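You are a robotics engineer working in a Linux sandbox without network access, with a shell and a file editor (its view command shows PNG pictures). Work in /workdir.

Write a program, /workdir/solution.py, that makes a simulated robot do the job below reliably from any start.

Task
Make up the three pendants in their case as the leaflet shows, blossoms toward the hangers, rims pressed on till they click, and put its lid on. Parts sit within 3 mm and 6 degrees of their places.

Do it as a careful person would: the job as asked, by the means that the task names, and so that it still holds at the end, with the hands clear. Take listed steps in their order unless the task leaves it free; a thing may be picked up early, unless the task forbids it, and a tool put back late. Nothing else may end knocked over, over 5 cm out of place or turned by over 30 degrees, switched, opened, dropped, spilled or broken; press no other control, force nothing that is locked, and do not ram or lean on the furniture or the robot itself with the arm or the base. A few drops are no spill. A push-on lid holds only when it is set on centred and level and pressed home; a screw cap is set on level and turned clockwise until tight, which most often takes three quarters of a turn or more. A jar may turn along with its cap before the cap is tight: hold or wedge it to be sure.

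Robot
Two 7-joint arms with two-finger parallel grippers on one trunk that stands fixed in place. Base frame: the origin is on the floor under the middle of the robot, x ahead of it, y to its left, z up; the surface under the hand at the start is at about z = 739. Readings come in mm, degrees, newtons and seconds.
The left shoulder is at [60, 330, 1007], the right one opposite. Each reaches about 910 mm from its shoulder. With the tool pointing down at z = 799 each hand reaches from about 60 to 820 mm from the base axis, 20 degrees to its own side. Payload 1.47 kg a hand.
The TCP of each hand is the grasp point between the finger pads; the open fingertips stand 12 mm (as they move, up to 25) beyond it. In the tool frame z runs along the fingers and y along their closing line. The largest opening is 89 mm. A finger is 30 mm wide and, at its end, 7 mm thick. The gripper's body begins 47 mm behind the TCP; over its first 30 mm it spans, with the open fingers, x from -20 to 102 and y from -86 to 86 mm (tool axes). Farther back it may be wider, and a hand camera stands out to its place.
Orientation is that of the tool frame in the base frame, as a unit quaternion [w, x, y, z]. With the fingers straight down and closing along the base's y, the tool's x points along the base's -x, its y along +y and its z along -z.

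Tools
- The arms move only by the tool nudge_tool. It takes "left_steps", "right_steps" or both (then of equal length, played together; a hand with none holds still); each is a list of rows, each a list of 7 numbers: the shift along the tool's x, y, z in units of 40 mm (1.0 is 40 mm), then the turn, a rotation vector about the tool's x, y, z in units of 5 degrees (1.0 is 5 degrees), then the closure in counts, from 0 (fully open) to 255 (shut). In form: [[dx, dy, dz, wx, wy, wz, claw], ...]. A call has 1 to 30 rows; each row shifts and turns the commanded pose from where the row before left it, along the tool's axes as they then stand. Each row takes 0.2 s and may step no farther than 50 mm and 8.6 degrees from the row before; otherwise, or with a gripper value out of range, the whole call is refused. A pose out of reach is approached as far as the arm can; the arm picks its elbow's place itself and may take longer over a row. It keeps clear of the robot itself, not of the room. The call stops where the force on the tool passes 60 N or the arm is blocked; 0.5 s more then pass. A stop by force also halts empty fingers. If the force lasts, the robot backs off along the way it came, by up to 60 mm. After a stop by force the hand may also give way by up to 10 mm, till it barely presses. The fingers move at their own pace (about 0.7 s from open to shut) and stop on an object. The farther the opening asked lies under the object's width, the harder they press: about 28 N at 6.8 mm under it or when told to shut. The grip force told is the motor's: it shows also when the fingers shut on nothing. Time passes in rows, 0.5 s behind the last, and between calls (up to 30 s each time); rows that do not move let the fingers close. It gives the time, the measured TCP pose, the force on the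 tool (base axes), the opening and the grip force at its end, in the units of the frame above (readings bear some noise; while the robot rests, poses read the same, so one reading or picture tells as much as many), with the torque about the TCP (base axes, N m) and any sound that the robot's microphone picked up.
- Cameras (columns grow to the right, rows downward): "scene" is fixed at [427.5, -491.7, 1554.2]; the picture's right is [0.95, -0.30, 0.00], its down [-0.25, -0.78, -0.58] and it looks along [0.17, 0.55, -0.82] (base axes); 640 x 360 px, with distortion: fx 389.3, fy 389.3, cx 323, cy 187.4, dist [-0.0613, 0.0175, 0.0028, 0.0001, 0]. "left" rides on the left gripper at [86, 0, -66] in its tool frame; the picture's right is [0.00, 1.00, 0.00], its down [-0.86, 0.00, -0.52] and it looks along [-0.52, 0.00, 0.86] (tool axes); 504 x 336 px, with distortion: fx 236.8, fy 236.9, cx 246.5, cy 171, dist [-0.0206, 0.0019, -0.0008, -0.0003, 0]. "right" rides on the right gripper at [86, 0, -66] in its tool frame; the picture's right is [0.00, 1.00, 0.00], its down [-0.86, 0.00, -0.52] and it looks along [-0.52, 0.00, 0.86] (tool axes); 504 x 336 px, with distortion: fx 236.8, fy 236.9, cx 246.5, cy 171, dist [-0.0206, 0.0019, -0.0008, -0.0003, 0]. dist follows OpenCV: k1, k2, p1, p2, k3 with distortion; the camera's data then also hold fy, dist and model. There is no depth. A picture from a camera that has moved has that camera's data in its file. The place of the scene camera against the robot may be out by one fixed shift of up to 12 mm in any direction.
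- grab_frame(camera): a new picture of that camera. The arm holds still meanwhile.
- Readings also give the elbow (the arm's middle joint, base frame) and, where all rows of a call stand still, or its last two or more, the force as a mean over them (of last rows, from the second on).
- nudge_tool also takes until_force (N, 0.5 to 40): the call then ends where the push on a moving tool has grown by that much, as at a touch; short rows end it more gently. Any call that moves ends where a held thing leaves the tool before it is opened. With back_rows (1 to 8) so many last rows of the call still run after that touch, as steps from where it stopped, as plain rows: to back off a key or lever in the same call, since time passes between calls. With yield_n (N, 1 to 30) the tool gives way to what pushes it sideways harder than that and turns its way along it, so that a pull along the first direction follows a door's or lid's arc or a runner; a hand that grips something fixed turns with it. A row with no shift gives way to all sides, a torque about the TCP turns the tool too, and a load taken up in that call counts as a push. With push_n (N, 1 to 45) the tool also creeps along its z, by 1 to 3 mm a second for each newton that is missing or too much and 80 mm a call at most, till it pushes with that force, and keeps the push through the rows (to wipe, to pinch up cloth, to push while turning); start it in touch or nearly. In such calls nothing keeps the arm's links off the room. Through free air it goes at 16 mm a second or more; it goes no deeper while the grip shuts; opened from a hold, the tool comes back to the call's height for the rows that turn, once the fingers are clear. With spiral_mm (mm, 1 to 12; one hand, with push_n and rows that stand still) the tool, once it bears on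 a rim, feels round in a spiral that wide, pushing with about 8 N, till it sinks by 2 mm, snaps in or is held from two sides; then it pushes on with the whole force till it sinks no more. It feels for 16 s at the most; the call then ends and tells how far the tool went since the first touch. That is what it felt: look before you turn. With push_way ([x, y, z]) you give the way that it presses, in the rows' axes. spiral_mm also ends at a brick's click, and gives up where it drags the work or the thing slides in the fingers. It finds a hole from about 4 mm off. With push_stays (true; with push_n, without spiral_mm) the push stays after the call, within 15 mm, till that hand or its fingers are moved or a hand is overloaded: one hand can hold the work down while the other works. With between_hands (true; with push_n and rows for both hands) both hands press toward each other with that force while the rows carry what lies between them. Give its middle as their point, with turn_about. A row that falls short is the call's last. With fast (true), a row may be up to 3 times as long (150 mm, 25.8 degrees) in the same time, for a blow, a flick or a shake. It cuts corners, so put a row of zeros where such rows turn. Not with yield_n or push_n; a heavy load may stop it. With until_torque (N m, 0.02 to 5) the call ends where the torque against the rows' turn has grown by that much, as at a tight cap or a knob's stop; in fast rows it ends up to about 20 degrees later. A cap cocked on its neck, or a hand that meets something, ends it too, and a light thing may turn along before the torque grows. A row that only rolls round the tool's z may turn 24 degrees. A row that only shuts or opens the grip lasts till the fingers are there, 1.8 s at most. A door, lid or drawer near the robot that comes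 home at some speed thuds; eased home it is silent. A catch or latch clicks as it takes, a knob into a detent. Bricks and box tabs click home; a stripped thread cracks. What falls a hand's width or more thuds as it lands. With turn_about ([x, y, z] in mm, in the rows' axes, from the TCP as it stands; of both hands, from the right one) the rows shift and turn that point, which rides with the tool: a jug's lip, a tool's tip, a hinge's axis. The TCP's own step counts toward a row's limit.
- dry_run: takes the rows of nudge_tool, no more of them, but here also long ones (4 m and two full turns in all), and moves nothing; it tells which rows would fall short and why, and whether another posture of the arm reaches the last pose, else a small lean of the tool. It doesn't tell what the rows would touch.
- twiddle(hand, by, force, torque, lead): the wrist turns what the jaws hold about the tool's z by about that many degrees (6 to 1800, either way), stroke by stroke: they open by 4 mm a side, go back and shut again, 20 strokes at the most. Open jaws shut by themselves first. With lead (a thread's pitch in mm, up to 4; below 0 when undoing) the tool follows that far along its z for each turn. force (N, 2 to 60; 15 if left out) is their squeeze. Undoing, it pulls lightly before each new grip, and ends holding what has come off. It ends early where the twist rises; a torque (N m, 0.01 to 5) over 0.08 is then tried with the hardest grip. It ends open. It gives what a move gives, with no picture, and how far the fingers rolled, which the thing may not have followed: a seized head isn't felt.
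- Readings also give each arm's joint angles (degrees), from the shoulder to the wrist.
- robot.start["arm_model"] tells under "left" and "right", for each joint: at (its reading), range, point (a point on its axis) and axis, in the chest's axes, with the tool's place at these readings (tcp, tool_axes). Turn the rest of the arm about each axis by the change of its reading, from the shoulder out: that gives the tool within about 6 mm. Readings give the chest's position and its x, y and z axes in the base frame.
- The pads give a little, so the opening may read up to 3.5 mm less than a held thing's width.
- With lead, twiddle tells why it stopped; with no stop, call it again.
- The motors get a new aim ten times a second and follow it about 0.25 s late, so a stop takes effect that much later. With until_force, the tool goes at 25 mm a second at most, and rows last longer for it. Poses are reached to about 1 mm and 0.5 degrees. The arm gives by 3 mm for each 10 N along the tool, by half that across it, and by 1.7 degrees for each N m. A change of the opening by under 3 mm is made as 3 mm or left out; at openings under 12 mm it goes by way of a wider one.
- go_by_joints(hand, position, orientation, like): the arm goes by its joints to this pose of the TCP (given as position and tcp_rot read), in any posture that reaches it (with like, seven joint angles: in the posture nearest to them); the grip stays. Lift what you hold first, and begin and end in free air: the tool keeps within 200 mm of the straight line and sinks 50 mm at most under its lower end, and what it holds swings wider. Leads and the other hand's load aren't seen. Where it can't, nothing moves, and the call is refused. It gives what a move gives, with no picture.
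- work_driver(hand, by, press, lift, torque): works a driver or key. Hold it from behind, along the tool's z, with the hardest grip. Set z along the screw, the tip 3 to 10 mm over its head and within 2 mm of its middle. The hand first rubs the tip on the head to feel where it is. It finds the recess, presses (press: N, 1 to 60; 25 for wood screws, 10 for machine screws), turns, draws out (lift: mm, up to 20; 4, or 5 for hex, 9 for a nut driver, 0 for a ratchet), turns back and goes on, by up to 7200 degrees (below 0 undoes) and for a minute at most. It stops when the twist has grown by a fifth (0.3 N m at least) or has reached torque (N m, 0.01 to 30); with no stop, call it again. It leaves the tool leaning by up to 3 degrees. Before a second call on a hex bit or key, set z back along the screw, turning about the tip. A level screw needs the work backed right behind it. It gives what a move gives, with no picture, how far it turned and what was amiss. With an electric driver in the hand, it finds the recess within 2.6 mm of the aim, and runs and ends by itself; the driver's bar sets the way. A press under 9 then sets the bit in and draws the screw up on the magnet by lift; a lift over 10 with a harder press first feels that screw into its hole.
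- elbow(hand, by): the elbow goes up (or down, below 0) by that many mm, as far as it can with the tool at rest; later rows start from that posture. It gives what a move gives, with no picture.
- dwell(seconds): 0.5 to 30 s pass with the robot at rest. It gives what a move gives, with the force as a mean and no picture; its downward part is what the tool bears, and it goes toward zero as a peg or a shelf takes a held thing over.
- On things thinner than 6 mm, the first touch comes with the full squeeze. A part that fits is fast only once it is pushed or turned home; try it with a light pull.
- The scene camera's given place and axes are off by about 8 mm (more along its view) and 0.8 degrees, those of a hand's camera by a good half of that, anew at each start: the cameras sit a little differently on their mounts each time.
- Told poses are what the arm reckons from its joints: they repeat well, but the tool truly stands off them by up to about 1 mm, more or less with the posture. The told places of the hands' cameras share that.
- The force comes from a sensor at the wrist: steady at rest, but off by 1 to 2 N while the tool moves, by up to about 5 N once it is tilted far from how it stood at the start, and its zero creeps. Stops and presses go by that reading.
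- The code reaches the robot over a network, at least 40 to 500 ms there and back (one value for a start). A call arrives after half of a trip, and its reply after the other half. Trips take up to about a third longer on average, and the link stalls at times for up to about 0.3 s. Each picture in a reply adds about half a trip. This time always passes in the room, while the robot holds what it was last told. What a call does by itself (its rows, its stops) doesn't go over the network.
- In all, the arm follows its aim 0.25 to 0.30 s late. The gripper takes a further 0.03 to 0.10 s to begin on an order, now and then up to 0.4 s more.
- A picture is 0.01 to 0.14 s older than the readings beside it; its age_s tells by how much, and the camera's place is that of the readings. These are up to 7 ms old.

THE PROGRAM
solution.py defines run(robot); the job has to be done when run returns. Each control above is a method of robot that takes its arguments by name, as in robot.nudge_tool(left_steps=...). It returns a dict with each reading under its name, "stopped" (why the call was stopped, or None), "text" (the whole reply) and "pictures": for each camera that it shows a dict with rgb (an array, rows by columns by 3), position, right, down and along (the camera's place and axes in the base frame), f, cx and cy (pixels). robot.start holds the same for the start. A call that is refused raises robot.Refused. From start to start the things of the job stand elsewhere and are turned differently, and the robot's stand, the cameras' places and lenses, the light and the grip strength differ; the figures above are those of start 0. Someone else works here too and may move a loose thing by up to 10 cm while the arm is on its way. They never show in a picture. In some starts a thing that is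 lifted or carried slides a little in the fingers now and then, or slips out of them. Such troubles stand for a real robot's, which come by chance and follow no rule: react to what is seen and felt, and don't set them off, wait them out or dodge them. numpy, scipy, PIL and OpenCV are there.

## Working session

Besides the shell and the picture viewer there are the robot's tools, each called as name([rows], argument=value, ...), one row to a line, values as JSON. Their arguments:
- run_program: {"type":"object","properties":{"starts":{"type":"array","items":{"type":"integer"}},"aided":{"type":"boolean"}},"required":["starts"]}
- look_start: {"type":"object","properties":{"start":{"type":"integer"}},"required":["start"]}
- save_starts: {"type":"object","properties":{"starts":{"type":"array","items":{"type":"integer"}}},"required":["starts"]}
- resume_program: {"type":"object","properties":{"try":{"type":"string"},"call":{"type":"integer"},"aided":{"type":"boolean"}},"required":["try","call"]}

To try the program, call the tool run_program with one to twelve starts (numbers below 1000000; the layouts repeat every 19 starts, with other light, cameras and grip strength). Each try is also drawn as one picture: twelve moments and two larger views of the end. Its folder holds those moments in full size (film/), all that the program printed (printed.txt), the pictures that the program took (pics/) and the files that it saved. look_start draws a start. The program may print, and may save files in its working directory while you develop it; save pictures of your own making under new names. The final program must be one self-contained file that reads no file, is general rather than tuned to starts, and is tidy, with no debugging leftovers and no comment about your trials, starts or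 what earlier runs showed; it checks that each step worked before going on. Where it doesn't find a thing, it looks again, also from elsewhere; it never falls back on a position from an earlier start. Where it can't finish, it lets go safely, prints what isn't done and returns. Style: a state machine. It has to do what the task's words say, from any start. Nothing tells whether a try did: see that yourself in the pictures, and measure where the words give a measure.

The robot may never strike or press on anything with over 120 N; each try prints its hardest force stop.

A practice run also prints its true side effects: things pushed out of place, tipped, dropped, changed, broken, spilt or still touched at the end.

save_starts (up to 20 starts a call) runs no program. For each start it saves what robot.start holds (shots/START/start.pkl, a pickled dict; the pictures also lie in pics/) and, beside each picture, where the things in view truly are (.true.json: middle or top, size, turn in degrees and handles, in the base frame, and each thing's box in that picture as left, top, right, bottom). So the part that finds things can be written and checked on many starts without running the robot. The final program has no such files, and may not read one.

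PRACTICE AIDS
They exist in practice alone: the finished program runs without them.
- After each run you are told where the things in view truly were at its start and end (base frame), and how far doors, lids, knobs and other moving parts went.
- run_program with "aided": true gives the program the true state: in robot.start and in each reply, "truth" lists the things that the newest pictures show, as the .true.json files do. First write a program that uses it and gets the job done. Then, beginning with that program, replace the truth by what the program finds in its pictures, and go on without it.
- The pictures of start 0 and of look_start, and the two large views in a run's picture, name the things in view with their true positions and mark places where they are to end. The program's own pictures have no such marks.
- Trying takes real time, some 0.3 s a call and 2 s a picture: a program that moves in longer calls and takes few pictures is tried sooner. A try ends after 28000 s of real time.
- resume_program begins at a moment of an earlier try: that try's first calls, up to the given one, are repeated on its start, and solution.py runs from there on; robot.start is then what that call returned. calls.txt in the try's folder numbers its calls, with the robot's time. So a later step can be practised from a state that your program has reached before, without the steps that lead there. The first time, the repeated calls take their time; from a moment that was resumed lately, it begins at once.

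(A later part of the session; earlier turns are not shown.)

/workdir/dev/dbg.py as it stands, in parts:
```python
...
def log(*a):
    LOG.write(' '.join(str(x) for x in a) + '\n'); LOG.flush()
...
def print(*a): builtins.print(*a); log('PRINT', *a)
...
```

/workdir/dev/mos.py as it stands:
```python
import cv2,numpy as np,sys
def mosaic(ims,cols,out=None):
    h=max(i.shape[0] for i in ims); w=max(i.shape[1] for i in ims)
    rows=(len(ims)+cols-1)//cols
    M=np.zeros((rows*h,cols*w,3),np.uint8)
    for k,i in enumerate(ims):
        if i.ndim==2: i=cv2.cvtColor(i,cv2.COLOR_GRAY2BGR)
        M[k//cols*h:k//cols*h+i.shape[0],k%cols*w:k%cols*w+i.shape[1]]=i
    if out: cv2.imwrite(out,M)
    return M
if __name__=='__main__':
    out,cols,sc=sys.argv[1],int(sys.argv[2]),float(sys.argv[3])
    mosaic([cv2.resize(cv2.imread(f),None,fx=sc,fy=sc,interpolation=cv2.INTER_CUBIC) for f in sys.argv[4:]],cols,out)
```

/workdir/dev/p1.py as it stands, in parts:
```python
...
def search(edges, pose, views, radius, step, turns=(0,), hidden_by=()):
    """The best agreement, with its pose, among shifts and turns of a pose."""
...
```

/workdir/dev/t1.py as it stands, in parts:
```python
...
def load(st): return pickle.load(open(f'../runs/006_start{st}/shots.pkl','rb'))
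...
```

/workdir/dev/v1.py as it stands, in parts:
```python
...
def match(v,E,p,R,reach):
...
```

```bash
cd /workdir/runs; head -60 007_start3/log.txt | cut -c1-200; echo; sed -n '/== find/,$p' 007_start4/log.txt | head -150 | cut -c1-330
```

```text
== survey None
    1 3.7 go r 0  [329.8, -470.2, 978.5] F [0.2, -0.1, 0.1] w 88.8 q [-26, -34, -1, 145, 0, 68, 1]  
    2 7.3 go l 0  [329.8, 470.1, 978.2] F [0.2, 0.0, 0.2] w 88.8 q [-27, -33, -1, 145, 0, 68, 0]  
    3 9.6 nu l 7  [370.0, 340.5, 914.6] F [-0.1, -0.2, 0.0] w 0.0 q [-8, -42, 7, 166, 8, 41, -8]  {"left joints allow a turn about the tool's z of": [220.0, -220.0]}
    shot 0
    5 12.3 nu l 7  [540.5, 340.7, 914.6] F [0.0, -0.1, -0.1] w 0.0 q [-11, -3, 10, 135, 1, 33, -2]  {"left joints allow a turn about the tool's z of": [170.0, -180.0]}
    shot 1
    7 15.0 nu l 7  [710.1, 340.8, 915.0] F [-0.2, 0.1, 0.2] w 0.0 q [-8, 27, 9, 94, -6, 44, 2]  {"left joints allow a turn about the tool's z of": [200.0, -200.0]}
    shot 2
    9 17.9 nu l 8  [710.7, 110.4, 914.8] F [-0.1, -0.1, 0.0] w 0.0 q [14, 35, 8, 81, -13, 50, 27]  {"left joints allow a turn about the tool's z of": [220.0, -180.0]}
    shot 3
    11 20.7 nu l 7  [540.3, 110.4, 914.6] F [-0.2, -0.1, 0.2] w 0.0 q [16, 6, 10, 123, -13, 38, 36]  {"left joints allow a turn about the tool's z of": [210.0, -140.0]}
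    shot 4
    13 23.4 nu l 7  [370.1, 110.2, 913.5] F [0.1, -0.2, 0.0] w 0.0 q [21, -22, 18, 151, -5, 38, 42]  {"left joints allow a turn about the tool's z of": [260.0, -180.0]}
    shot 5
    15 25.3 nu l 3  [370.3, 110.2, 929.7] F [-0.1, 0.0, -0.3] w 66.0 q [22, -24, 17, 150, -3, 41, 41]  {"left joints allow a turn about the tool's z of": [260.0, -180.0]}
    16 27.5 go l 0  [329.5, 470.4, 978.7] F [0.1, -0.1, 0.2] w 66.0 q [-27, -34, -1, 146, 0, 68, 0]  
    17 29.9 nu r 7  [369.7, -340.0, 914.1] F [0.1, -0.3, 0.2] w 0.0 q [-8, -42, 6, 166, 7, 41, -8]  {"right joints allow a turn about the tool's z of": [230.0, -220.0]}
    shot 6
    19 32.5 nu r 7  [539.6, -339.3, 913.7] F [0.4, -0.3, 0.1] w 0.0 q [-11, -3, 10, 135, 2, 33, -2]  {"right joints allow a turn about the tool's z of": [180.0, -170.0]}
    shot 7
    21 35.4 nu r 7  [710.0, -338.9, 913.6] F [0.1, -0.2, 0.1] w 0.0 q [-8, 27, 8, 94, -5, 44, 2]  {"right joints allow a turn about the tool's z of": [200.0, -200.0]}
    shot 8
    23 38.3 nu r 8  [709.4, -108.7, 913.7] F [0.1, -0.1, 0.4] w 0.0 q [14, 35, 8, 81, -13, 50, 27]  {"right joints allow a turn about the tool's z of": [180.0, -220.0]}
    shot 9
    25 41.0 nu r 7  [539.3, -109.9, 914.3] F [0.2, -0.2, 0.2] w 0.0 q [17, 6, 10, 123, -13, 38, 36]  {"right joints allow a turn about the tool's z of": [140.0, -210.0]}
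    shot 10
    27 43.7 nu r 7  [370.0, -110.7, 914.1] F [0.0, -0.1, 0.3] w 0.0 q [21, -22, 18, 151, -4, 38, 42]  {"right joints allow a turn about the tool's z of": [180.0, -260.0]}
    shot 11
    sight 0.49 [569.5, -34.5, 734.9] -87.8
    sight 0.36 [561.9, -38.6, 728.1] 92.8
    sight 0.18 [568.1, 35.7, 738.7] -87.1
    sight 0.19 [552.4, 23.7, 708.7] 92.1
    sight 0.32 [572.3, -95.7, 739.2] -86.9
    sight 0.27 [572.3, -93.2, 739.6] 93.0
    sight 0.07 [532.7, 449.3, 774.3] 8.2
    sight 0.14 [519.1, 468.5, 756.9] -175.8
== calibrate None
    29 47.4 nu r 8  [552.2, -44.2, 890.5] F [0.1, 0.1, 0.1] w 0.0 q [20, 23, 12, 100, -6, 58, 3]  {"right joints allow a turn about the tool's z of": [180.0, -210.0]}
    shot 12
    sight 0.62 [566.4, -33.9, 738.5] -87.0
    31 49.6 nu r 4  [537.9, -0.3, 831.9] F [0.1, -0.1, -0.1] w 0.0 q [24, 30, 12, 99, -8, 51, 10]  {"right joints allow a turn about the tool's z of": [200.0, -210.0]}
    shot 13
    sight 0.65 [567.6, -35.3, 739.7] -87.0
    33 52.1 nu r 5  [583.5, -78.1, 831.9] F [0.4, -0.1, 0.1] w 0.0 q [17, 30, 11, 99, -7, 51, 0]  {"right joints allow a turn about the tool's z of": [210.0, -200.0]}
    shot 14
    sight 0.58 [565.6, -34.0, 740.2] -87.0
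    35 54.9 nu r 7  [528.8, -58.2, 848.4] F [0.1, -0.3, 0.3] w 0.0 q [20, 12, 8, 136, -12, 4, 9]  {"right joints allow a turn about the tool's z of": [230.0, -230.0]}
    shot 15
    sight 0.69 [569.9, -32.5, 739.2] -86.9
    37 58.7 nu r 12  [548.2, -22.0, 832.3] F [0.1, 0.0, 0.1] w 0.0 q [35, 29, -3, 100, 2, 50, 61]  {"right joints allow a turn about the tool's z of": [140.0, -270.0]}
    shot 16
    sight 0.61 [568.4, -31.7, 739.8] -87.0
    39 62.3 nu r 11  [569.4, -8.9, 832.8] F [0.3, 0.1, 0.1] w 0.0 q [43, 34, -13, 93, 9, 54, 116]  {"right joints allow a turn about the tool's z of": [80.0, -320.0]}
    shot 17
    sight 0.64 [571.5, -32.2, 740.0] -87.0
    41 65.0 nu r 6  [569.5, -55.0, 838.2] F [0.0, 0.0, 0.1] w 0.0 q [26, 25, -4, 109, 34, 42, 88]  {"right joints allow a turn about the tool's z of": [90.0, -320.0]}
    shot 18
    sight 0.62 [571.7, -29.1, 741.4] -87.3
    43 72.2 nu r 29  [569.6, -77.8, 850.9] F [0.2, 0.0, 0.2] w 0.0 q [-5, 25, 28, 111, 11, 40, -78]  {"right joints allow a turn about the tool's z of": [270.0, -140.0]}

== find None
    fit find_things 0.45 [736.38, -102.13, 738.36] yaw 100.8 tilt 0.0 moved [0.38, 0.37, -0.25] -0.2
    fit find_things 0.1 [265.63, -271.65, 738.63] yaw 85.2 tilt 0.0 moved [0.13, -1.65, 0.02] 0.2
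    fit find_things 0.16 [279.9, -73.41, 738.65] yaw 89.9 tilt 0.0 moved [3.9, -1.41, 0.03] -3.1
    ident [661.0, -318.0, 739.0] so33 sr35 ss27 go13 gr12 gs10 ro48 rr68 rs40
    ident [398.0, -302.0, 739.0] so49 sr67 ss42 go13 gr18 gs11 ro27 rr32 rs21
    ident [479.0, -282.0, 739.0] so39 sr36 ss27 go14 gr13 gs10 ro67 rr47 rs37
    ident [664.0, 162.0, 739.0] so14 sr19 ss13 go40 gr66 gs36 ro17 rr18 rs14
    ident [604.0, 282.0, 739.0] so63 sr45 ss41 go17 gr13 gs10 ro30 rr26 rs21
    ident [790.0, 236.0, 739.0] so29 sr27 ss40 go11 gr11 gs15 ro38 rr39 rs63
    ident [472.0, -206.0, 739.0] so18 sr14 ss13 go72 gr41 gs35 ro20 rr17 rs14
    ident [503.0, 76.0, 739.0] so39 sr40 ss65 go11 gr11 gs16 ro20 rr22 rs28
    ident [220.0, -189.0, 739.0] so10 sr 3 ss 5 go 2 gr 1 gs 4 ro12 rr 5 rs 8
    ident [868.0, -204.0, 739.0] so28 sr24 ss27 go11 gr 8 gs 9 ro29 rr24 rs28
    ident [557.0, 168.0, 739.0] so12 sr12 ss17 go35 gr34 gs66 ro15 rr15 rs18
    ident [864.0, -255.0, 739.0] so25 sr24 ss21 go10 gr 8 gs 9 ro33 rr32 rs27
    ident [809.0, 406.0, 739.0] so28 sr20 ss15 go12 gr 8 gs 8 ro37 rr26 rs23
    ident [585.0, -40.0, 759.0] so26 sr27 ss22 go 7 gr 6 gs 5 ro39 rr40 rs33
    ident [823.0, -578.0, 739.0] so22 sr18 ss17 go10 gr 7 gs 9 ro29 rr21 rs24
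    ident [540.0, -440.0, 739.0] so15 sr12 ss13 go 5 gr 5 gs 6 ro20 rr19 rs24
    ident [585.0, 30.0, 759.0] so25 sr28 ss24 go 8 gr 7 gs 6 ro35 rr33 rs31
    found oval setting False ([-0.3, 0.0], -0.8, -0.4, 'tilt', 0.0, 0)
    found round setting False ([0.3, -0.2], -0.5, -0.0, 'tilt', 0.0, 0)
    found square setting False ([-0.7, 1.3], -0.9, -0.1, 'tilt', 0.0, 0)
    found oval glass False ([-0.4, 0.7], -0.5, 0.0, 'tilt', 0.0, 0)
    found round glass False ([-0.8, 0.1], -0.4, -1.0, 'tilt', 0.0, 0)
    found square glass False ([-0.5, -0.2], -0.0, 0.1, 'tilt', 0.0, 0)
    found oval rim False ([0.2, 0.7], 0.3, -1.4, 'tilt', 0.0, 0)
    found round rim False ([-0.2, 0.7], 0.1, -0.0, 'tilt', 0.0, 0)
    found square rim False ([0.3, -0.5], -0.3, 0.4, 'tilt', 0.0, 0)
    found lid False ([3.4, 1.9], -0.6, -0.2, 'tilt', 0.0, 0)
    cpu 7.0
== choose None
    plan oval setting left roll -95 grip 180 tilt 0 turn 0 spot None
== look oval setting
    71 121.6 nu l 14  [609.5, 315.4, 812.8] F [0.3, -0.1, 0.1] w 66.1 q [-32, 32, 38, 108, -26, 49, -82]  {"left joints allow a turn about the tool's z of": [110.0, -310.0]}
    shot 32
    ident [604.0, 282.0, 738.0] so52 sr33 ss28 go14 gr10 gs 9 ro20 rr17 rs15
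    fit look 0.48 [604.11, 282.37, 737.87] yaw -100.1 tilt 0.0 moved [0.01, 0.05, -0.12] 0.2
    ERR look oval setting ([0.2, 0.3], -1.1, -0.1, 'tilt', 0.0, 0)
== pick oval setting
    73 123.9 nu l 6  [604.1, 282.2, 772.2] F [-0.1, 0.1, 0.0] w 54.0 q [-27, 36, 35, 109, -29, 44, -76]  {"left joints allow a turn about the tool's z of": [120.0, -310.0]}
    74 127.8 nu l 17 {'until_force': 4.0} [604.5, 281.3, 762.9] F [-0.2, 0.0, 1.0] w 54.0 q [-26, 37, 34, 109, -30, 43, -75] stopped in row 16 (left hand): the force on the tool changed by as much as was asked; the commanded pose now lies on the row's line, as far along as t {"left joints allow a turn about the tool's z of": [12
    75 129.1 nu l 3  [603.9, 282.8, 767.1] F [0.0, 0.0, -0.3] w 54.0 q [-27, 36, 35, 109, -30, 43, -75]  {"left joints allow a turn about the tool's z of": [120.0, -310.0]}
    76 130.4 nu l 2  [603.8, 282.7, 767.4] F [-0.3, 0.2, 0.0] w 45.2 q [-27, 37, 35, 109, -30, 44, -75]  {"left joints allow a turn about the tool's z of": [120.0, -310.0]}
    77 132.1 nu l 5  [603.9, 282.9, 787.1] F [0.3, -0.2, -0.1] w 45.2 q [-28, 34, 36, 109, -28, 46, -76]  {"left joints allow a turn about the tool's z of": [120.0, -310.0]}
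    shot 33
    fit refind_held 0.48 [603.53, 282.22, 757.64] yaw -101.1 tilt 0.2 moved [-0.25, 0.17, 0.07] -1.0
    ERR held oval setting ([-0.4, 0.1], -0.4, -1.1, 'tilt', 0.2, 0) [0.73, 0.17, 29.46]
== aim oval setting
    79 135.6 nu l 12  [595.0, 74.0, 821.2] F [-0.1, 0.2, -0.3] w 45.2 q [-4, 39, 36, 95, -27, 55, -50]  {"left joints allow a turn about the tool's z of": [140.0, -270.0]}
    shot 34
    fit refind_held 0.42 [594.94, 74.21, 791.74] yaw -94.3 tilt 0.1 moved [0.22, 0.25, 0.0] -0.7
    fit refind_case 0.6 [595.46, -37.6, 738.64] yaw -93.5 tilt 0.0 moved [-0.08, 0.31, 0.02] -0.1
    ERR held oval setting ([0.1, 1.0], -0.3, -2.3, 'tilt', 0.1, 0) [-0.13, -0.02, 29.46]
    goal [593.85, 28.48, 759.38] tool [593.91, 28.19, 788.84]
== insert oval setting
    81 138.4 nu l 9  [593.4, 28.7, 794.4] F [0.0, 0.2, -0.2] w 45.2 q [3, 45, 34, 90, -28, 55, -46]  {"left joints allow a turn about the tool's z of": [140.0, -260.0]}
    82 140.9 nu l 9 {'until_force': 4.0} [594.3, 28.9, 790.2] F [0.5, 0.5, 0.4] w 45.2 q [4, 45, 33, 89, -29, 55, -46] stopped in row 9 (left hand): the force on the tool changed by as much as was asked; the commanded pose now lies on the row's line, as far along as th {"left joints allow a turn about the tool's z of": [140.0, -
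    83 142.2 nu l 2  [593.5, 28.9, 790.2] F [0.0, 0.0, 0.2] w 53.2 q [4, 45, 34, 90, -29, 54, -46]  {"left joints allow a turn about the tool's z of": [140.0, -260.0]}
    84 143.7 nu l 4  [593.3, 28.0, 808.2] F [-0.1, 0.0, -0.4] w 53.2 q [3, 43, 34, 89, -28, 56, -46]  {"left joints allow a turn about the tool's z of": [140.0, -260.0]}
== check oval setting
    85 145.0 nu l 3  [594.6, 62.4, 820.2] F [-0.3, 0.1, 0.0] w 66.5 q [-1, 40, 35, 94, -26, 56, -49]  {"left joints allow a turn about the tool's z of": [140.0, -270.0]}
    shot 35
    fit check 0.48 [593.84, 29.19, 756.62] yaw -94.0 tilt 2.7 moved [-0.01, 0.71, -2.76] -0.5
    ERR check oval setting ([0.0, 1.0], -2.4, -2.0, 'tilt', 2.7, 0)
    TRUE seat-minus-thing oval setting ([-1.0, -0.2], 0.7, -1.0, 'tilt', 0.0, 0) [759.0, 767.0] case [595.0, -38.0, 751.0] -93.0
== choose oval setting
    plan round setting right roll -92 grip 0 tilt 0 turn 0 spot None
== look round setting
    87 147.1 nu l 5  [594.3, 62.5, 928.7] F [0.2, -0.1, -0.1] w 66.5 q [-2, 32, 38, 87, -20, 69, -53]  {"left joints allow a turn about the tool's z of": [140.0, -240.0]}
    88 149.4 go l 0  [329.7, 470.3, 979.0] F [0.2, 0.0, -0.4] w 66.5 q [-28, -34, 0, 145, 0, 68, 0]  
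    89 152.7 nu r 13  [394.9, -268.8, 812.4] F [0.0, -0.1, 0.3] w 66.1 q [-27, -10, 39, 154, 10, 34, 90]  {"right joints allow a turn about the tool's z of": [120.0, -270.0]}
    shot 36
    ident [398.0, -303.0, 738.0] so40 sr60 ss37 go12 gr17 gs10 ro21 rr25 rs17
    fit look 0.53 [397.22, -302.7, 739.08] yaw 91.1 tilt 0.0 moved [0.44, -0.01, 0.46] 1.1
    ERR look round setting ([0.0, -0.0], 0.1, -1.9, 'tilt', 0.0, 0)
== pick round setting
    91 155.1 nu r 6  [396.9, -302.6, 773.8] F [-0.1, -0.1, 0.4] w 47.9 q [-31, -1, 36, 156, 1, 24, 92]  {"right joints allow a turn about the tool's z of": [80.0, -260.0]}
    92 158.6 nu r 16 {'until_force': 4.0} [397.3, -303.3, 764.1] F [0.1, -0.1, 0.6] w 47.9 q [-32, 2, 36, 156, -3, 22, 95] stopped in row 14 (right hand): the force on the tool changed by as much as was asked; the commanded pose now lies on the row's line, as far along as  {"right joints allow a turn about the tool's z of": [80.
    93 159.9 nu r 3  [397.0, -302.5, 767.8] F [-0.1, -0.1, 0.0] w 47.9 q [-31, 1, 36, 156, -1, 23, 94]  {"right joints allow a turn about the tool's z of": [80.0, -270.0]}
    94 161.2 nu r 2  [397.0, -302.6, 767.8] F [0.0, -0.4, -0.1] w 38.8 q [-31, 1, 36, 156, -1, 23, 94]  {"right joints allow a turn about the tool's z of": [80.0, -270.0]}
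    95 163.0 nu r 5  [396.6, -302.4, 788.3] F [0.1, -0.1, -0.2] w 38.8 q [-30, -4, 36, 156, 6, 28, 90]  {"right joints allow a turn about the tool's z of": [130.0, -260.0]}
    shot 37
    fit refind_held 0.53 [396.77, -303.03, 759.68] yaw 89.1 tilt 0.3 moved [0.21, 0.07, 0.1] -0.0
    ERR held round setting ([-0.4, -0.4], 0.7, -3.9, 'tilt', 0.3, 0) [0.67, -0.2, 28.62]
== aim round setting
    97 170.0 nu r 30  [588.9, -83.3, 818.7] F [0.4, -0.2, -0.2] w 38.8 q [-16, 44, 51, 97, -39, 58, -39]  {"right joints allow a turn about the tool's z of": [270.0, -150.0]}
    shot 38
    fit refind_held 0.34 [588.84, -83.57, 790.03] yaw -93.5 tilt 0.3 moved [0.08, -0.38, -0.05] 0.0
    fit refind_case 0.58 [595.51, -37.1, 738.87] yaw -93.3 tilt 0.0 moved [0.05, 0.5, 0.26] 0.2
    ERR held round setting ([0.0, 0.4], 0.0, -3.5, 'tilt', 0.3, 0) [-0.31, -0.09, 28.67]
    goal [589.9, -36.77, 759.61] tool [589.96, -36.34, 788.28]
== insert round setting
    99 172.9 nu r 9  [589.8, -36.6, 794.2] F [0.2, -0.3, 0.0] w 38.8 q [-7, 49, 47, 91, -41, 58, -36]  {"right joints allow a turn about the tool's z of": [260.0, -150.0]}
    100 174.9 nu r 9 {'until_force': 4.0} [590.1, -37.2, 791.0] F [-0.2, -0.6, 0.3] w 38.8 q [-7, 50, 47, 91, -41, 58, -36] stopped in row 7 (right hand): the force on the tool changed by as much as was asked; the commanded pose now lies on the row's line, as far along as t {"right joints allow a turn about the tool's z of": [26
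    101 192.2 nu r 6 {'push_n': 12, 'spiral_mm': 3} [588.9, -36.5, 788.0] F [2.2, -1.9, 8.9] w 38.8 q [-5, 49, 45, 91, -40, 57, -36]  {"right joints allow a turn about the tool's z of": [260.0, -150.0], 'the right tool went since the first touch': [-1.7, 0.5, -2.6]}
      TEXT clock: 192.2 | the right tool went since the first touch: [-1.7, 0.5, -2.6]
    102 193.9 nu r 2  [588.8, -36.2, 788.0] F [0.2, -0.3, 0.3] w 46.7 q [-5, 49, 45, 91, -39, 57, -36]  {"right joints allow a turn about the tool's z of": [260.0, -150.0]}
    103 195.5 nu r 4  [585.8, -37.2, 800.2] F [0.3, -0.3, 0.2] w 46.7 q [-6, 47, 46, 92, -38, 58, -35]  {"right joints allow a turn about the tool's z of": [260.0, -150.0]}
== check round setting
    104 196.8 nu r 3  [585.8, -70.7, 819.5] F [0.2, -0.1, 0.2] w 66.1 q [-11, 43, 47, 96, -36, 58, -38]  {"right joints allow a turn about the tool's z of": [270.0, -150.0]}
    shot 39
    fit check 0.36 [588.88, -36.05, 760.3] yaw -93.2 tilt 0.3 moved [-1.02, 0.72, 0.68] 0.1
    ERR check round setting ([0.1, 1.8], 1.3, -2.2, 'tilt', 0.3, 0)
    TRUE seat-minus-thing round setting ([0.6, 0.1], 0.7, -1.0, 'tilt', 0.0, 0) [759.0, 767.0] case [595.0, -38.0, 751.0] -92.0
== choose round setting
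    plan square setting right roll 31 grip 180 tilt 0 turn 0 spot None
== look square setting
    106 199.8 nu r 8  [493.0, 43.9, 813.1] F [0.2, -0.2, 0.2] w 66.1 q [2, 41, 47, 101, -35, 55, -11]  {"right joints allow a turn about the tool's z of": [240.0, -180.0]}
    shot 40
    ident [502.0, 77.0, 738.0] so30 sr29 ss49 go 8 gr 8 gs12 ro15 rr15 rs21
    fit look 0.43 [502.25, 76.26, 738.11] yaw 73.4 tilt 0.0 moved [0.04, -0.0, -0.0] -0.4
    ERR look square setting ([-0.7, 1.0], -0.9, -0.6, 'tilt', 0.0, 0)
== pick square setting
    108 202.2 nu r 6  [502.4, 76.5, 774.1] F [0.3, -0.2, 0.2] w 44.8 q [9, 48, 42, 93, -38, 54, -8]  {"right joints allow a turn about the tool's z of": [230.0, -180.0]}
    109 205.8 nu r 17 {'until_force': 4.0} [502.4, 76.4, 764.5] F [0.1, -0.4, 0.7] w 44.8 q [10, 49, 42, 93, -39, 53, -8] stopped in row 14 (right hand): the force on the tool changed by as much as was asked; the commanded pose now lies on the row's line, as far along as  {"right joints allow a turn about the tool's z of": [230.
    110 207.1 nu r 3  [502.4, 76.5, 768.3] F [0.2, -0.3, 0.1] w 44.8 q [9, 49, 42, 93, -39, 54, -8]  {"right joints allow a turn about the tool's z of": [230.0, -180.0]}
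    111 208.4 nu r 2  [502.4, 76.5, 768.4] F [0.3, -0.4, 0.2] w 36.1 q [9, 49, 42, 93, -38, 54, -8]  {"right joints allow a turn about the tool's z of": [230.0, -180.0]}
    112 210.2 nu r 5  [502.3, 76.5, 788.6] F [0.2, -0.3, -0.3] w 36.1 q [9, 47, 43, 93, -37, 55, -9]  {"right joints allow a turn about the tool's z of": [230.0, -180.0]}
    shot 41
    fit refind_held 0.37 [502.27, 76.0, 758.39] yaw 73.8 tilt 0.4 moved [0.1, -0.25, 0.08] 0.4
    ERR held square setting ([-0.7, 0.7], -0.6, -0.2, 'tilt', 0.4, 0) [-0.53, 0.16, 30.21]
== aim square setting
    114 216.8 nu r 28  [589.0, -57.7, 822.0] F [0.1, -0.2, 0.1] w 36.1 q [17, 34, 12, 95, -9, 52, 127]  {"right joints allow a turn about the tool's z of": [80.0, -330.0]}
    shot 42
    fit refind_held 0.54 [589.4, -57.44, 791.92] yaw -93.0 tilt 0.4 moved [-0.02, 0.02, 0.14] 0.1
    fit refind_case 0.6 [595.02, -37.04, 738.48] yaw -92.1 tilt 0.0 moved [-0.49, 0.06, -0.13] 0.2
    ERR held square setting ([0.6, 1.2], -0.1, -0.0, 'tilt', 0.4, 1) [-0.58, -0.42, 30.07]
    goal [586.98, -102.64, 759.22] tool [586.4, -102.97, 789.3]
== insert square setting
    116 219.2 nu r 9  [587.0, -103.0, 795.6] F [0.1, -0.4, 0.3] w 0.0 q [14, 33, 11, 102, -9, 46, 122] stopped in row 8 (right hand): the held thing left the tool; the commanded pose is now the measured one {"right joints allow a turn about the tool's z of": [90.0, -330.0]}
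PRINT insert: the right arm did not get there (stopped in row 8 (right hand): the held thing left the tool; the commanded pose is now the measured one)
== recover square setting
    117 220.5 nu r 2  [587.1, -103.0, 795.5] F [0.0, -0.3, 0.4] w 8.0 q [14, 33, 11, 102, -9, 46, 122]  {"right joints allow a turn about the tool's z of": [90.0, -330.0]}
    118 222.1 nu r 4  [587.1, -102.7, 835.6] F [0.0, -0.4, 0.1] w 8.0 q [13, 29, 12, 101, -8, 51, 121]  {"right joints allow a turn about the tool's z of": [60.0, -330.0]}
== survey square setting
    119 223.8 nu r 5  [587.1, -102.5, 928.8] F [0.0, -0.1, 0.1] w 66.1 q [13, 22, 12, 95, -6, 64, 119]  {"right joints allow a turn about the tool's z of": [60.0, -320.0]}
    120 227.0 go r 0  [329.9, -470.1, 978.5] F [0.3, -0.2, 0.3] w 66.1 q [-27, -34, -1, 146, 0, 68, 0]  
    121 229.1 nu l 7  [348.0, 360.3, 913.6] F [0.5, 0.3, 0.0] w 0.0 q [-10, -47, 4, 168, 7, 44, -12]  {"left joints allow a turn about the tool's z of": [220.0, -230.0]}
    shot 43
    123 231.6 nu l 7  [518.8, 360.7, 913.4] F [0.0, -0.1, -0.3] w 0.0 q [-12, -7, 8, 139, 3, 33, -7]  {"left joints allow a turn about the tool's z of": [170.0, -190.0]}
    shot 44
    125 234.0 nu l 7  [688.1, 361.2, 913.2] F [0.3, 0.1, -0.2] w 0.0 q [-9, 23, 7, 100, -3, 42, -1]  {"left joints allow a turn about the tool's z of": [200.0, -210.0]}
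    shot 45
    127 236.6 nu l 8  [688.0, 130.5, 914.0] F [0.3, 0.2, 0.0] w 0.0 q [12, 29, 8, 91, -12, 46, 26]  {"left joints allow a turn about the tool's z of": [220.0, -180.0]}
    shot 46
    129 239.0 nu l 7  [518.1, 130.8, 913.4] F [0.5, 0.0, 0.1] w 0.0 q [15, 1, 10, 130, -11, 36, 34]  {"left joints allow a turn about the tool's z of": [200.0, -140.0]}
    shot 47
    131 241.4 nu l 7  [348.9, 130.6, 913.3] F [0.3, 0.3, -0.2] w 0.0 q [23, -29, 16, 156, -2, 40, 40]  {"left joints allow a turn about the tool's z of": [260.0, -180.0]}
```

```bash
cd /workdir/dev; cat > lg.py <<'E'
import sys,re
# usage: lg.py run_dir from_regex [n] [-c]
d=sys.argv[1]; L=open(f'/workdir/runs/{d}/log.txt').read().split('\n')
pat=sys.argv[2] if len(sys.argv)>2 else '.'; n=int(sys.argv[3]) if len(sys.argv)>3 else 80
i=next((i for i,l in enumerate(L) if re.search(pat,l)),0)
k=0
for l in L[i:]:
    l=re.sub(r'\{"(left|right) joints allow.*?\](, |\})?','{',l).rstrip('{ ')
    l=re.sub(r'stopped in row (\d+) \(\w+ hand\): the force on the tool changed[^{]*',r'TOUCH\1 ',l)
    if '-q' not in sys.argv: l=re.sub(r' q \[.*?\]','',l)
    if '-c' in sys.argv and re.match(r'\s+(\d+ |shot|sight)',l) and 'stopped' not in l: continue
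    print(l.strip()[:260]); k+=1
    if k>=n: break
E
python lg.py 007_start3 '43 72.2' 16 -q;  python lg.py 007_start3 . 400 | grep -E 'sight|==' | tail -32; python lg.py 007_start4 '^    131 ' 100 -c; python lg.py 007_start4 '== calibrate' 80 -c | head -4;  python lg.py 007_start4 '== calibrate' 80 | grep sight
```

```text
43 72.2 nu r 29  [569.6, -77.8, 850.9] F [0.2, 0.0, 0.2] w 0.0 q [-5, 25, 28, 111, 11, 40, -78]
shot 19
sight 0.64 [567.9, -34.5, 739.2] -86.9
45 76.0 nu r 12  [591.1, -46.9, 832.5] F [0.2, -0.1, 0.1] w 0.0 q [6, 37, 28, 93, -20, 55, -110]
shot 20
sight 0.62 [570.8, -37.5, 739.9] -87.1
47 78.7 nu r 6  [551.6, -24.1, 838.2] F [0.1, -0.2, 0.0] w 0.0 q [20, 26, 19, 108, -42, 46, -83]
shot 21
sight 0.67 [573.2, -39.0, 741.4] -87.4
49 81.1 nu r 5  [551.6, -24.0, 928.7] F [0.1, -0.2, 0.4] w 66.0 q [18, 19, 23, 104, -34, 55, -91]
50 84.1 go r 0  [329.3, -470.5, 979.1] F [0.4, 0.1, 0.2] w 66.0 q [-26, -34, -1, 145, 0, 69, 0]
51 88.4 nu l 17  [552.2, -23.8, 889.1] F [0.1, -0.2, 0.4] w 0.0 q [13, 34, 29, 88, -17, 63, 10]
shot 22
sight 0.42 [569.1, -31.3, 734.4] -87.8
53 90.5 nu l 4  [587.3, 8.1, 831.8] F [0.0, 0.0, 0.4] w 0.0 q [10, 40, 28, 88, -21, 58, 8]
shot 23
sight 0.35 [572.5, -95.9, 739.1] -87.0
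sight 0.32 [572.4, -93.5, 739.3] 93.0
sight 0.09 [509.4, 466.8, 749.9] 9.0
sight 0.16 [497.5, 486.1, 732.6] -175.8
== calibrate None
sight 0.4 [569.2, -31.5, 734.3] -87.8
sight 0.44 [568.3, -31.9, 736.0] -87.8
sight 0.45 [570.0, -30.3, 735.6] -87.8
sight 0.49 [573.5, -34.2, 735.0] -87.9
sight 0.46 [566.2, -32.7, 735.5] -87.7
sight 0.41 [565.7, -36.2, 735.4] -87.7
sight 0.41 [565.2, -40.6, 736.6] -87.6
== recover None
== survey None
sight 0.48 [569.7, -34.2, 734.4] -87.8
sight 0.36 [562.3, -36.9, 728.4] 92.9
sight 0.18 [563.1, 29.9, 722.4] -87.4
sight 0.2 [552.1, 26.9, 706.7] 92.1
sight 0.32 [572.1, -95.5, 739.7] -87.0
sight 0.28 [571.9, -95.3, 739.3] 93.1
sight 0.16 [503.2, 480.7, 737.6] 4.6
sight 0.07 [512.9, 458.6, 753.9] -170.5
== calibrate None
sight 0.43 [569.2, -31.5, 734.4] -87.8
sight 0.45 [568.4, -31.6, 736.0] -87.8
sight 0.43 [569.9, -30.3, 735.4] -87.8
sight 0.5 [573.5, -34.3, 735.0] -88.0
sight 0.47 [566.0, -32.8, 735.6] -87.7
sight 0.42 [565.5, -36.1, 735.4] -87.7
sight 0.41 [565.2, -40.7, 736.6] -87.7
== recover None
== finish None
== find square setting
fit find_things 0.44 [736.24, -102.3, 738.38] yaw 100.7 tilt 0.0 moved [1.74, 0.2, -0.23] -0.3
fit find_things 0.27 [585.59, 376.76, 735.44] yaw 175.1 tilt 0.0 moved [-2.91, 2.76, -3.18] 0.1
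fit find_things 0.15 [267.01, -256.86, 738.6] yaw 85.2 tilt 0.0 moved [0.01, 0.14, -0.02] 0.2
ident [479.0, -282.0, 739.0] so37 sr34 ss26 go13 gr12 gs10 ro67 rr45 rs37
ident [661.0, -317.0, 739.0] so30 sr31 ss25 go11 gr11 gs 7 ro44 rr60 rs34
ident [664.0, 162.0, 739.0] so14 sr18 ss14 go42 gr65 gs35 ro17 rr18 rs15
ident [472.0, -206.0, 739.0] so18 sr14 ss13 go73 gr40 gs34 ro19 rr17 rs13
ident [790.0, 236.0, 739.0] so26 sr26 ss37 go10 gr11 gs13 ro37 rr34 rs57
ident [557.0, 168.0, 739.0] so11 sr12 ss16 go35 gr35 gs67 ro15 rr16 rs16
ident [813.0, 402.0, 739.0] so27 sr20 ss18 go10 gr 7 gs 7 ro31 rr26 rs26
ident [836.0, -432.0, 739.0] so19 sr17 ss19 go 9 gr 8 gs 7 ro38 rr25 rs31
ident [220.0, -175.0, 739.0] so12 sr 5 ss 7 go 4 gr 2 gs 5 ro15 rr 6 rs 8
ident [571.0, -586.0, 739.0] so14 sr13 ss16 go 7 gr 4 gs 7 ro25 rr18 rs24
ident [686.0, 476.0, 739.0] so13 sr15 ss12 go 9 gr11 gs 6 ro17 rr18 rs12
ident [627.0, -590.0, 739.0] so16 sr13 ss14 go 7 gr 6 gs 8 ro22 rr17 rs14
found oval setting True ([1.0, 1.0], -2.4, -2.0, 'tilt', 2.7, 0)
found round setting True ([0.1, 1.8], 1.3, -2.2, 'tilt', 0.3, 0)
found square setting False None
found oval glass False ([-0.5, 0.4], -0.6, 0.2, 'tilt', 0.0, 0)
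found round glass False ([-0.7, 0.1], -0.2, -1.0, 'tilt', 0.0, 0)
found square glass False ([-0.6, -0.3], -0.1, -0.3, 'tilt', 0.0, 0)
found oval rim False ([0.3, 0.4], 0.0, -0.6, 'tilt', 0.0, 0)
found round rim False ([-0.3, 0.4], -0.1, 0.0, 'tilt', 0.0, 0)
found square rim False ([0.4, -0.5], 0.1, 0.3, 'tilt', 0.0, 0)
found lid False ([3.2, 1.7], -0.6, -0.3, 'tilt', 0.0, 0)
cpu 6.2
== choose square setting
PRINT choose: the square setting was not found
== recover square setting
== survey square setting
== find square setting
fit find_things 0.42 [732.3, -103.61, 739.13] yaw 100.9 tilt 0.0 moved [-0.7, -0.61, 0.52] -0.1
fit find_things 0.13 [265.81, -272.41, 738.69] yaw 85.3 tilt 0.0 moved [0.31, 0.59, 0.07] 0.3
fit find_things 0.1 [251.99, 53.46, 738.7] yaw 89.4 tilt 0.0 moved [-0.01, -0.04, 0.08] 0.4
fit find_things 0.2 [273.96, -168.55, 738.37] yaw 84.9 tilt 0.0 moved [-0.54, -0.55, -0.25] -0.1
ident [661.0, -318.0, 739.0] so35 sr38 ss29 go12 gr13 gs10 ro47 rr67 rs40
ident [479.0, -282.0, 739.0] so42 sr38 ss29 go14 gr14 gs10 ro71 rr50 rs40
ident [664.0, 162.0, 739.0] so14 sr18 ss13 go40 gr64 gs35 ro16 rr17 rs14
ident [472.0, -206.0, 739.0] so18 sr14 ss13 go71 gr41 gs35 ro20 rr16 rs14
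ident [790.0, 236.0, 739.0] so29 sr27 ss38 go11 gr11 gs14 ro38 rr39 rs62
ident [557.0, 168.0, 739.0] so11 sr11 ss17 go34 gr35 gs64 ro15 rr15 rs15
ident [868.0, -199.0, 739.0] so29 sr27 ss27 go11 gr10 gs 8 ro34 rr32 rs29
ident [220.0, -207.0, 739.0] so 9 sr 1 ss 3 go 2 gr 1 gs 3 ro10 rr 4 rs 5
ident [863.0, -248.0, 739.0] so25 sr22 ss22 go10 gr 9 gs 9 ro30 rr30 rs26
ident [809.0, 412.0, 739.0] so26 sr18 ss16 go12 gr 9 gs 7 ro34 rr26 rs18
ident [822.0, -571.0, 739.0] so20 sr18 ss18 go11 gr11 gs10 ro26 rr23 rs22
ident [583.0, -109.0, 759.0] so46 sr46 ss65 go12 gr12 gs18 ro29 rr31 rs36
ident [541.0, -437.0, 739.0] so12 sr 9 ss11 go 5 gr 4 gs 5 ro19 rr14 rs18
found oval setting True ([1.0, 1.0], -2.4, -2.0, 'tilt', 2.7, 0)
found round setting True ([0.1, 1.8], 1.3, -2.2, 'tilt', 0.3, 0)
found square setting False ([-0.5, -0.2], 0.4, 0.4, 'tilt', 0.0, 0)
found oval glass False ([-0.4, 0.6], -0.5, 0.1, 'tilt', 0.0, 0)
found round glass False ([-0.7, 0.1], -0.4, -0.5, 'tilt', 0.0, 0)
found square glass False ([-0.3, -0.2], -0.2, -0.1, 'tilt', 0.0, 0)
found oval rim False ([0.1, 0.7], 0.2, -0.6, 'tilt', 0.0, 0)
found round rim False ([0.0, 0.5], 0.3, -0.0, 'tilt', 0.0, 0)
found square rim False ([0.4, -0.4], -0.2, 0.4, 'tilt', 0.0, 0)
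found lid False ([-0.7, 0.4], 0.1, -0.1, 'tilt', 0.0, 0)
cpu 7.1
== choose square setting
plan square setting right roll 66 grip 0 tilt 0 turn 0 spot None
== look square setting
ident [587.0, -103.0, 759.0] so27 sr26 ss40 go 7 gr 7 gs13 ro20 rr22 rs31
fit look 0.36 [587.78, -102.37, 758.99] yaw -90.6 tilt 0.0 moved [-0.32, -0.0, -0.24] 1.2
ERR look square setting ([-0.0, 0.5], -0.0, 0.4, 'tilt', 0.0, 0)
== pick square setting
181 324.4 nu r 5  [587.9, -102.5, 803.6] F [0.3, -0.1, 0.2] w 0.0 stopped in row 3 (right hand): the held thing left the tool; the commanded pose is now the measured one
PRINT pick: the right arm did not get there (stopped in row 3 (right hand): the held thing left the tool; the commanded pose is now the measured one)
== recover square setting
== finish square setting
PRINT Not done: square setting, oval glass, round glass, square glass, oval rim, round rim, square rim, lid

== calibrate None
calib [738.616, 0.983, 0.303] [[3.43, -1.87, -9.86, -0.18, 0.46, -0.24], [2.81, 1.38, -1.88, 0.42, -0.19, 0.04]]
fit refind_case 0.62 [595.54, -37.91, 738.56] yaw -93.4 tilt 0.0 moved [0.51, -0.86, -0.06] -0.3
cpu 3.3
sight 0.6 [592.1, -36.8, 732.9] -93.1
sight 0.64 [592.8, -36.9, 734.2] -93.2
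sight 0.6 [591.7, -35.5, 733.8] -93.1
sight 0.67 [594.1, -35.3, 733.2] -93.2
sight 0.46 [597.0, -35.4, 737.7] -92.0
sight 0.65 [597.9, -35.3, 734.0] -93.1
sight 0.61 [598.0, -33.2, 734.7] -93.2
sight 0.64 [593.5, -37.9, 733.2] -93.2
sight 0.61 [596.2, -40.1, 733.9] -93.2
sight 0.71 [597.6, -41.2, 735.0] -93.3
sight 0.62 [592.8, -29.5, 727.1] -93.9
sight 0.61 [591.5, -30.0, 727.7] -93.9
sight 0.64 [593.0, -29.1, 728.2] -93.9
sight 0.7 [597.0, -32.5, 725.5] -93.7
sight 0.63 [586.9, -36.7, 727.9] -93.9
sight 0.62 [590.4, -44.8, 728.0] -93.9
sight 0.58 [589.9, -48.5, 731.3] -94.0
sight 0.71 [601.0, -34.9, 726.0] -93.8
sight 0.62 [604.3, -39.1, 728.0] -93.9
sight 0.7 [607.8, -37.4, 731.4] -93.8
```

```bash
cd /workdir/dev; cat > sh.py <<'E'
import sys,pickle,cv2
from mos import mosaic
S=pickle.load(open(f'/workdir/runs/{sys.argv[1]}/shots.pkl','rb'))
ims=[]
for i in sys.argv[3:]:
    im=S[int(i)]['rgb'][...,::-1].copy(); cv2.putText(im,f"{i} {S[int(i)]['tag']} {S[int(i)]['thing']}",(4,330),0,0.5,(0,255,255),1); ims.append(im)
mosaic(ims,int(sys.argv[2]),'/workdir/view/a.png')
E
python sh.py 007_start4 3 32 33 34 35 37 38 39 42 54; cp ../view/a.png ../view/b.png; python sh.py 007_start3 3 1 3 4 12 15 18 19 20 21
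```

```text
(no output)
```

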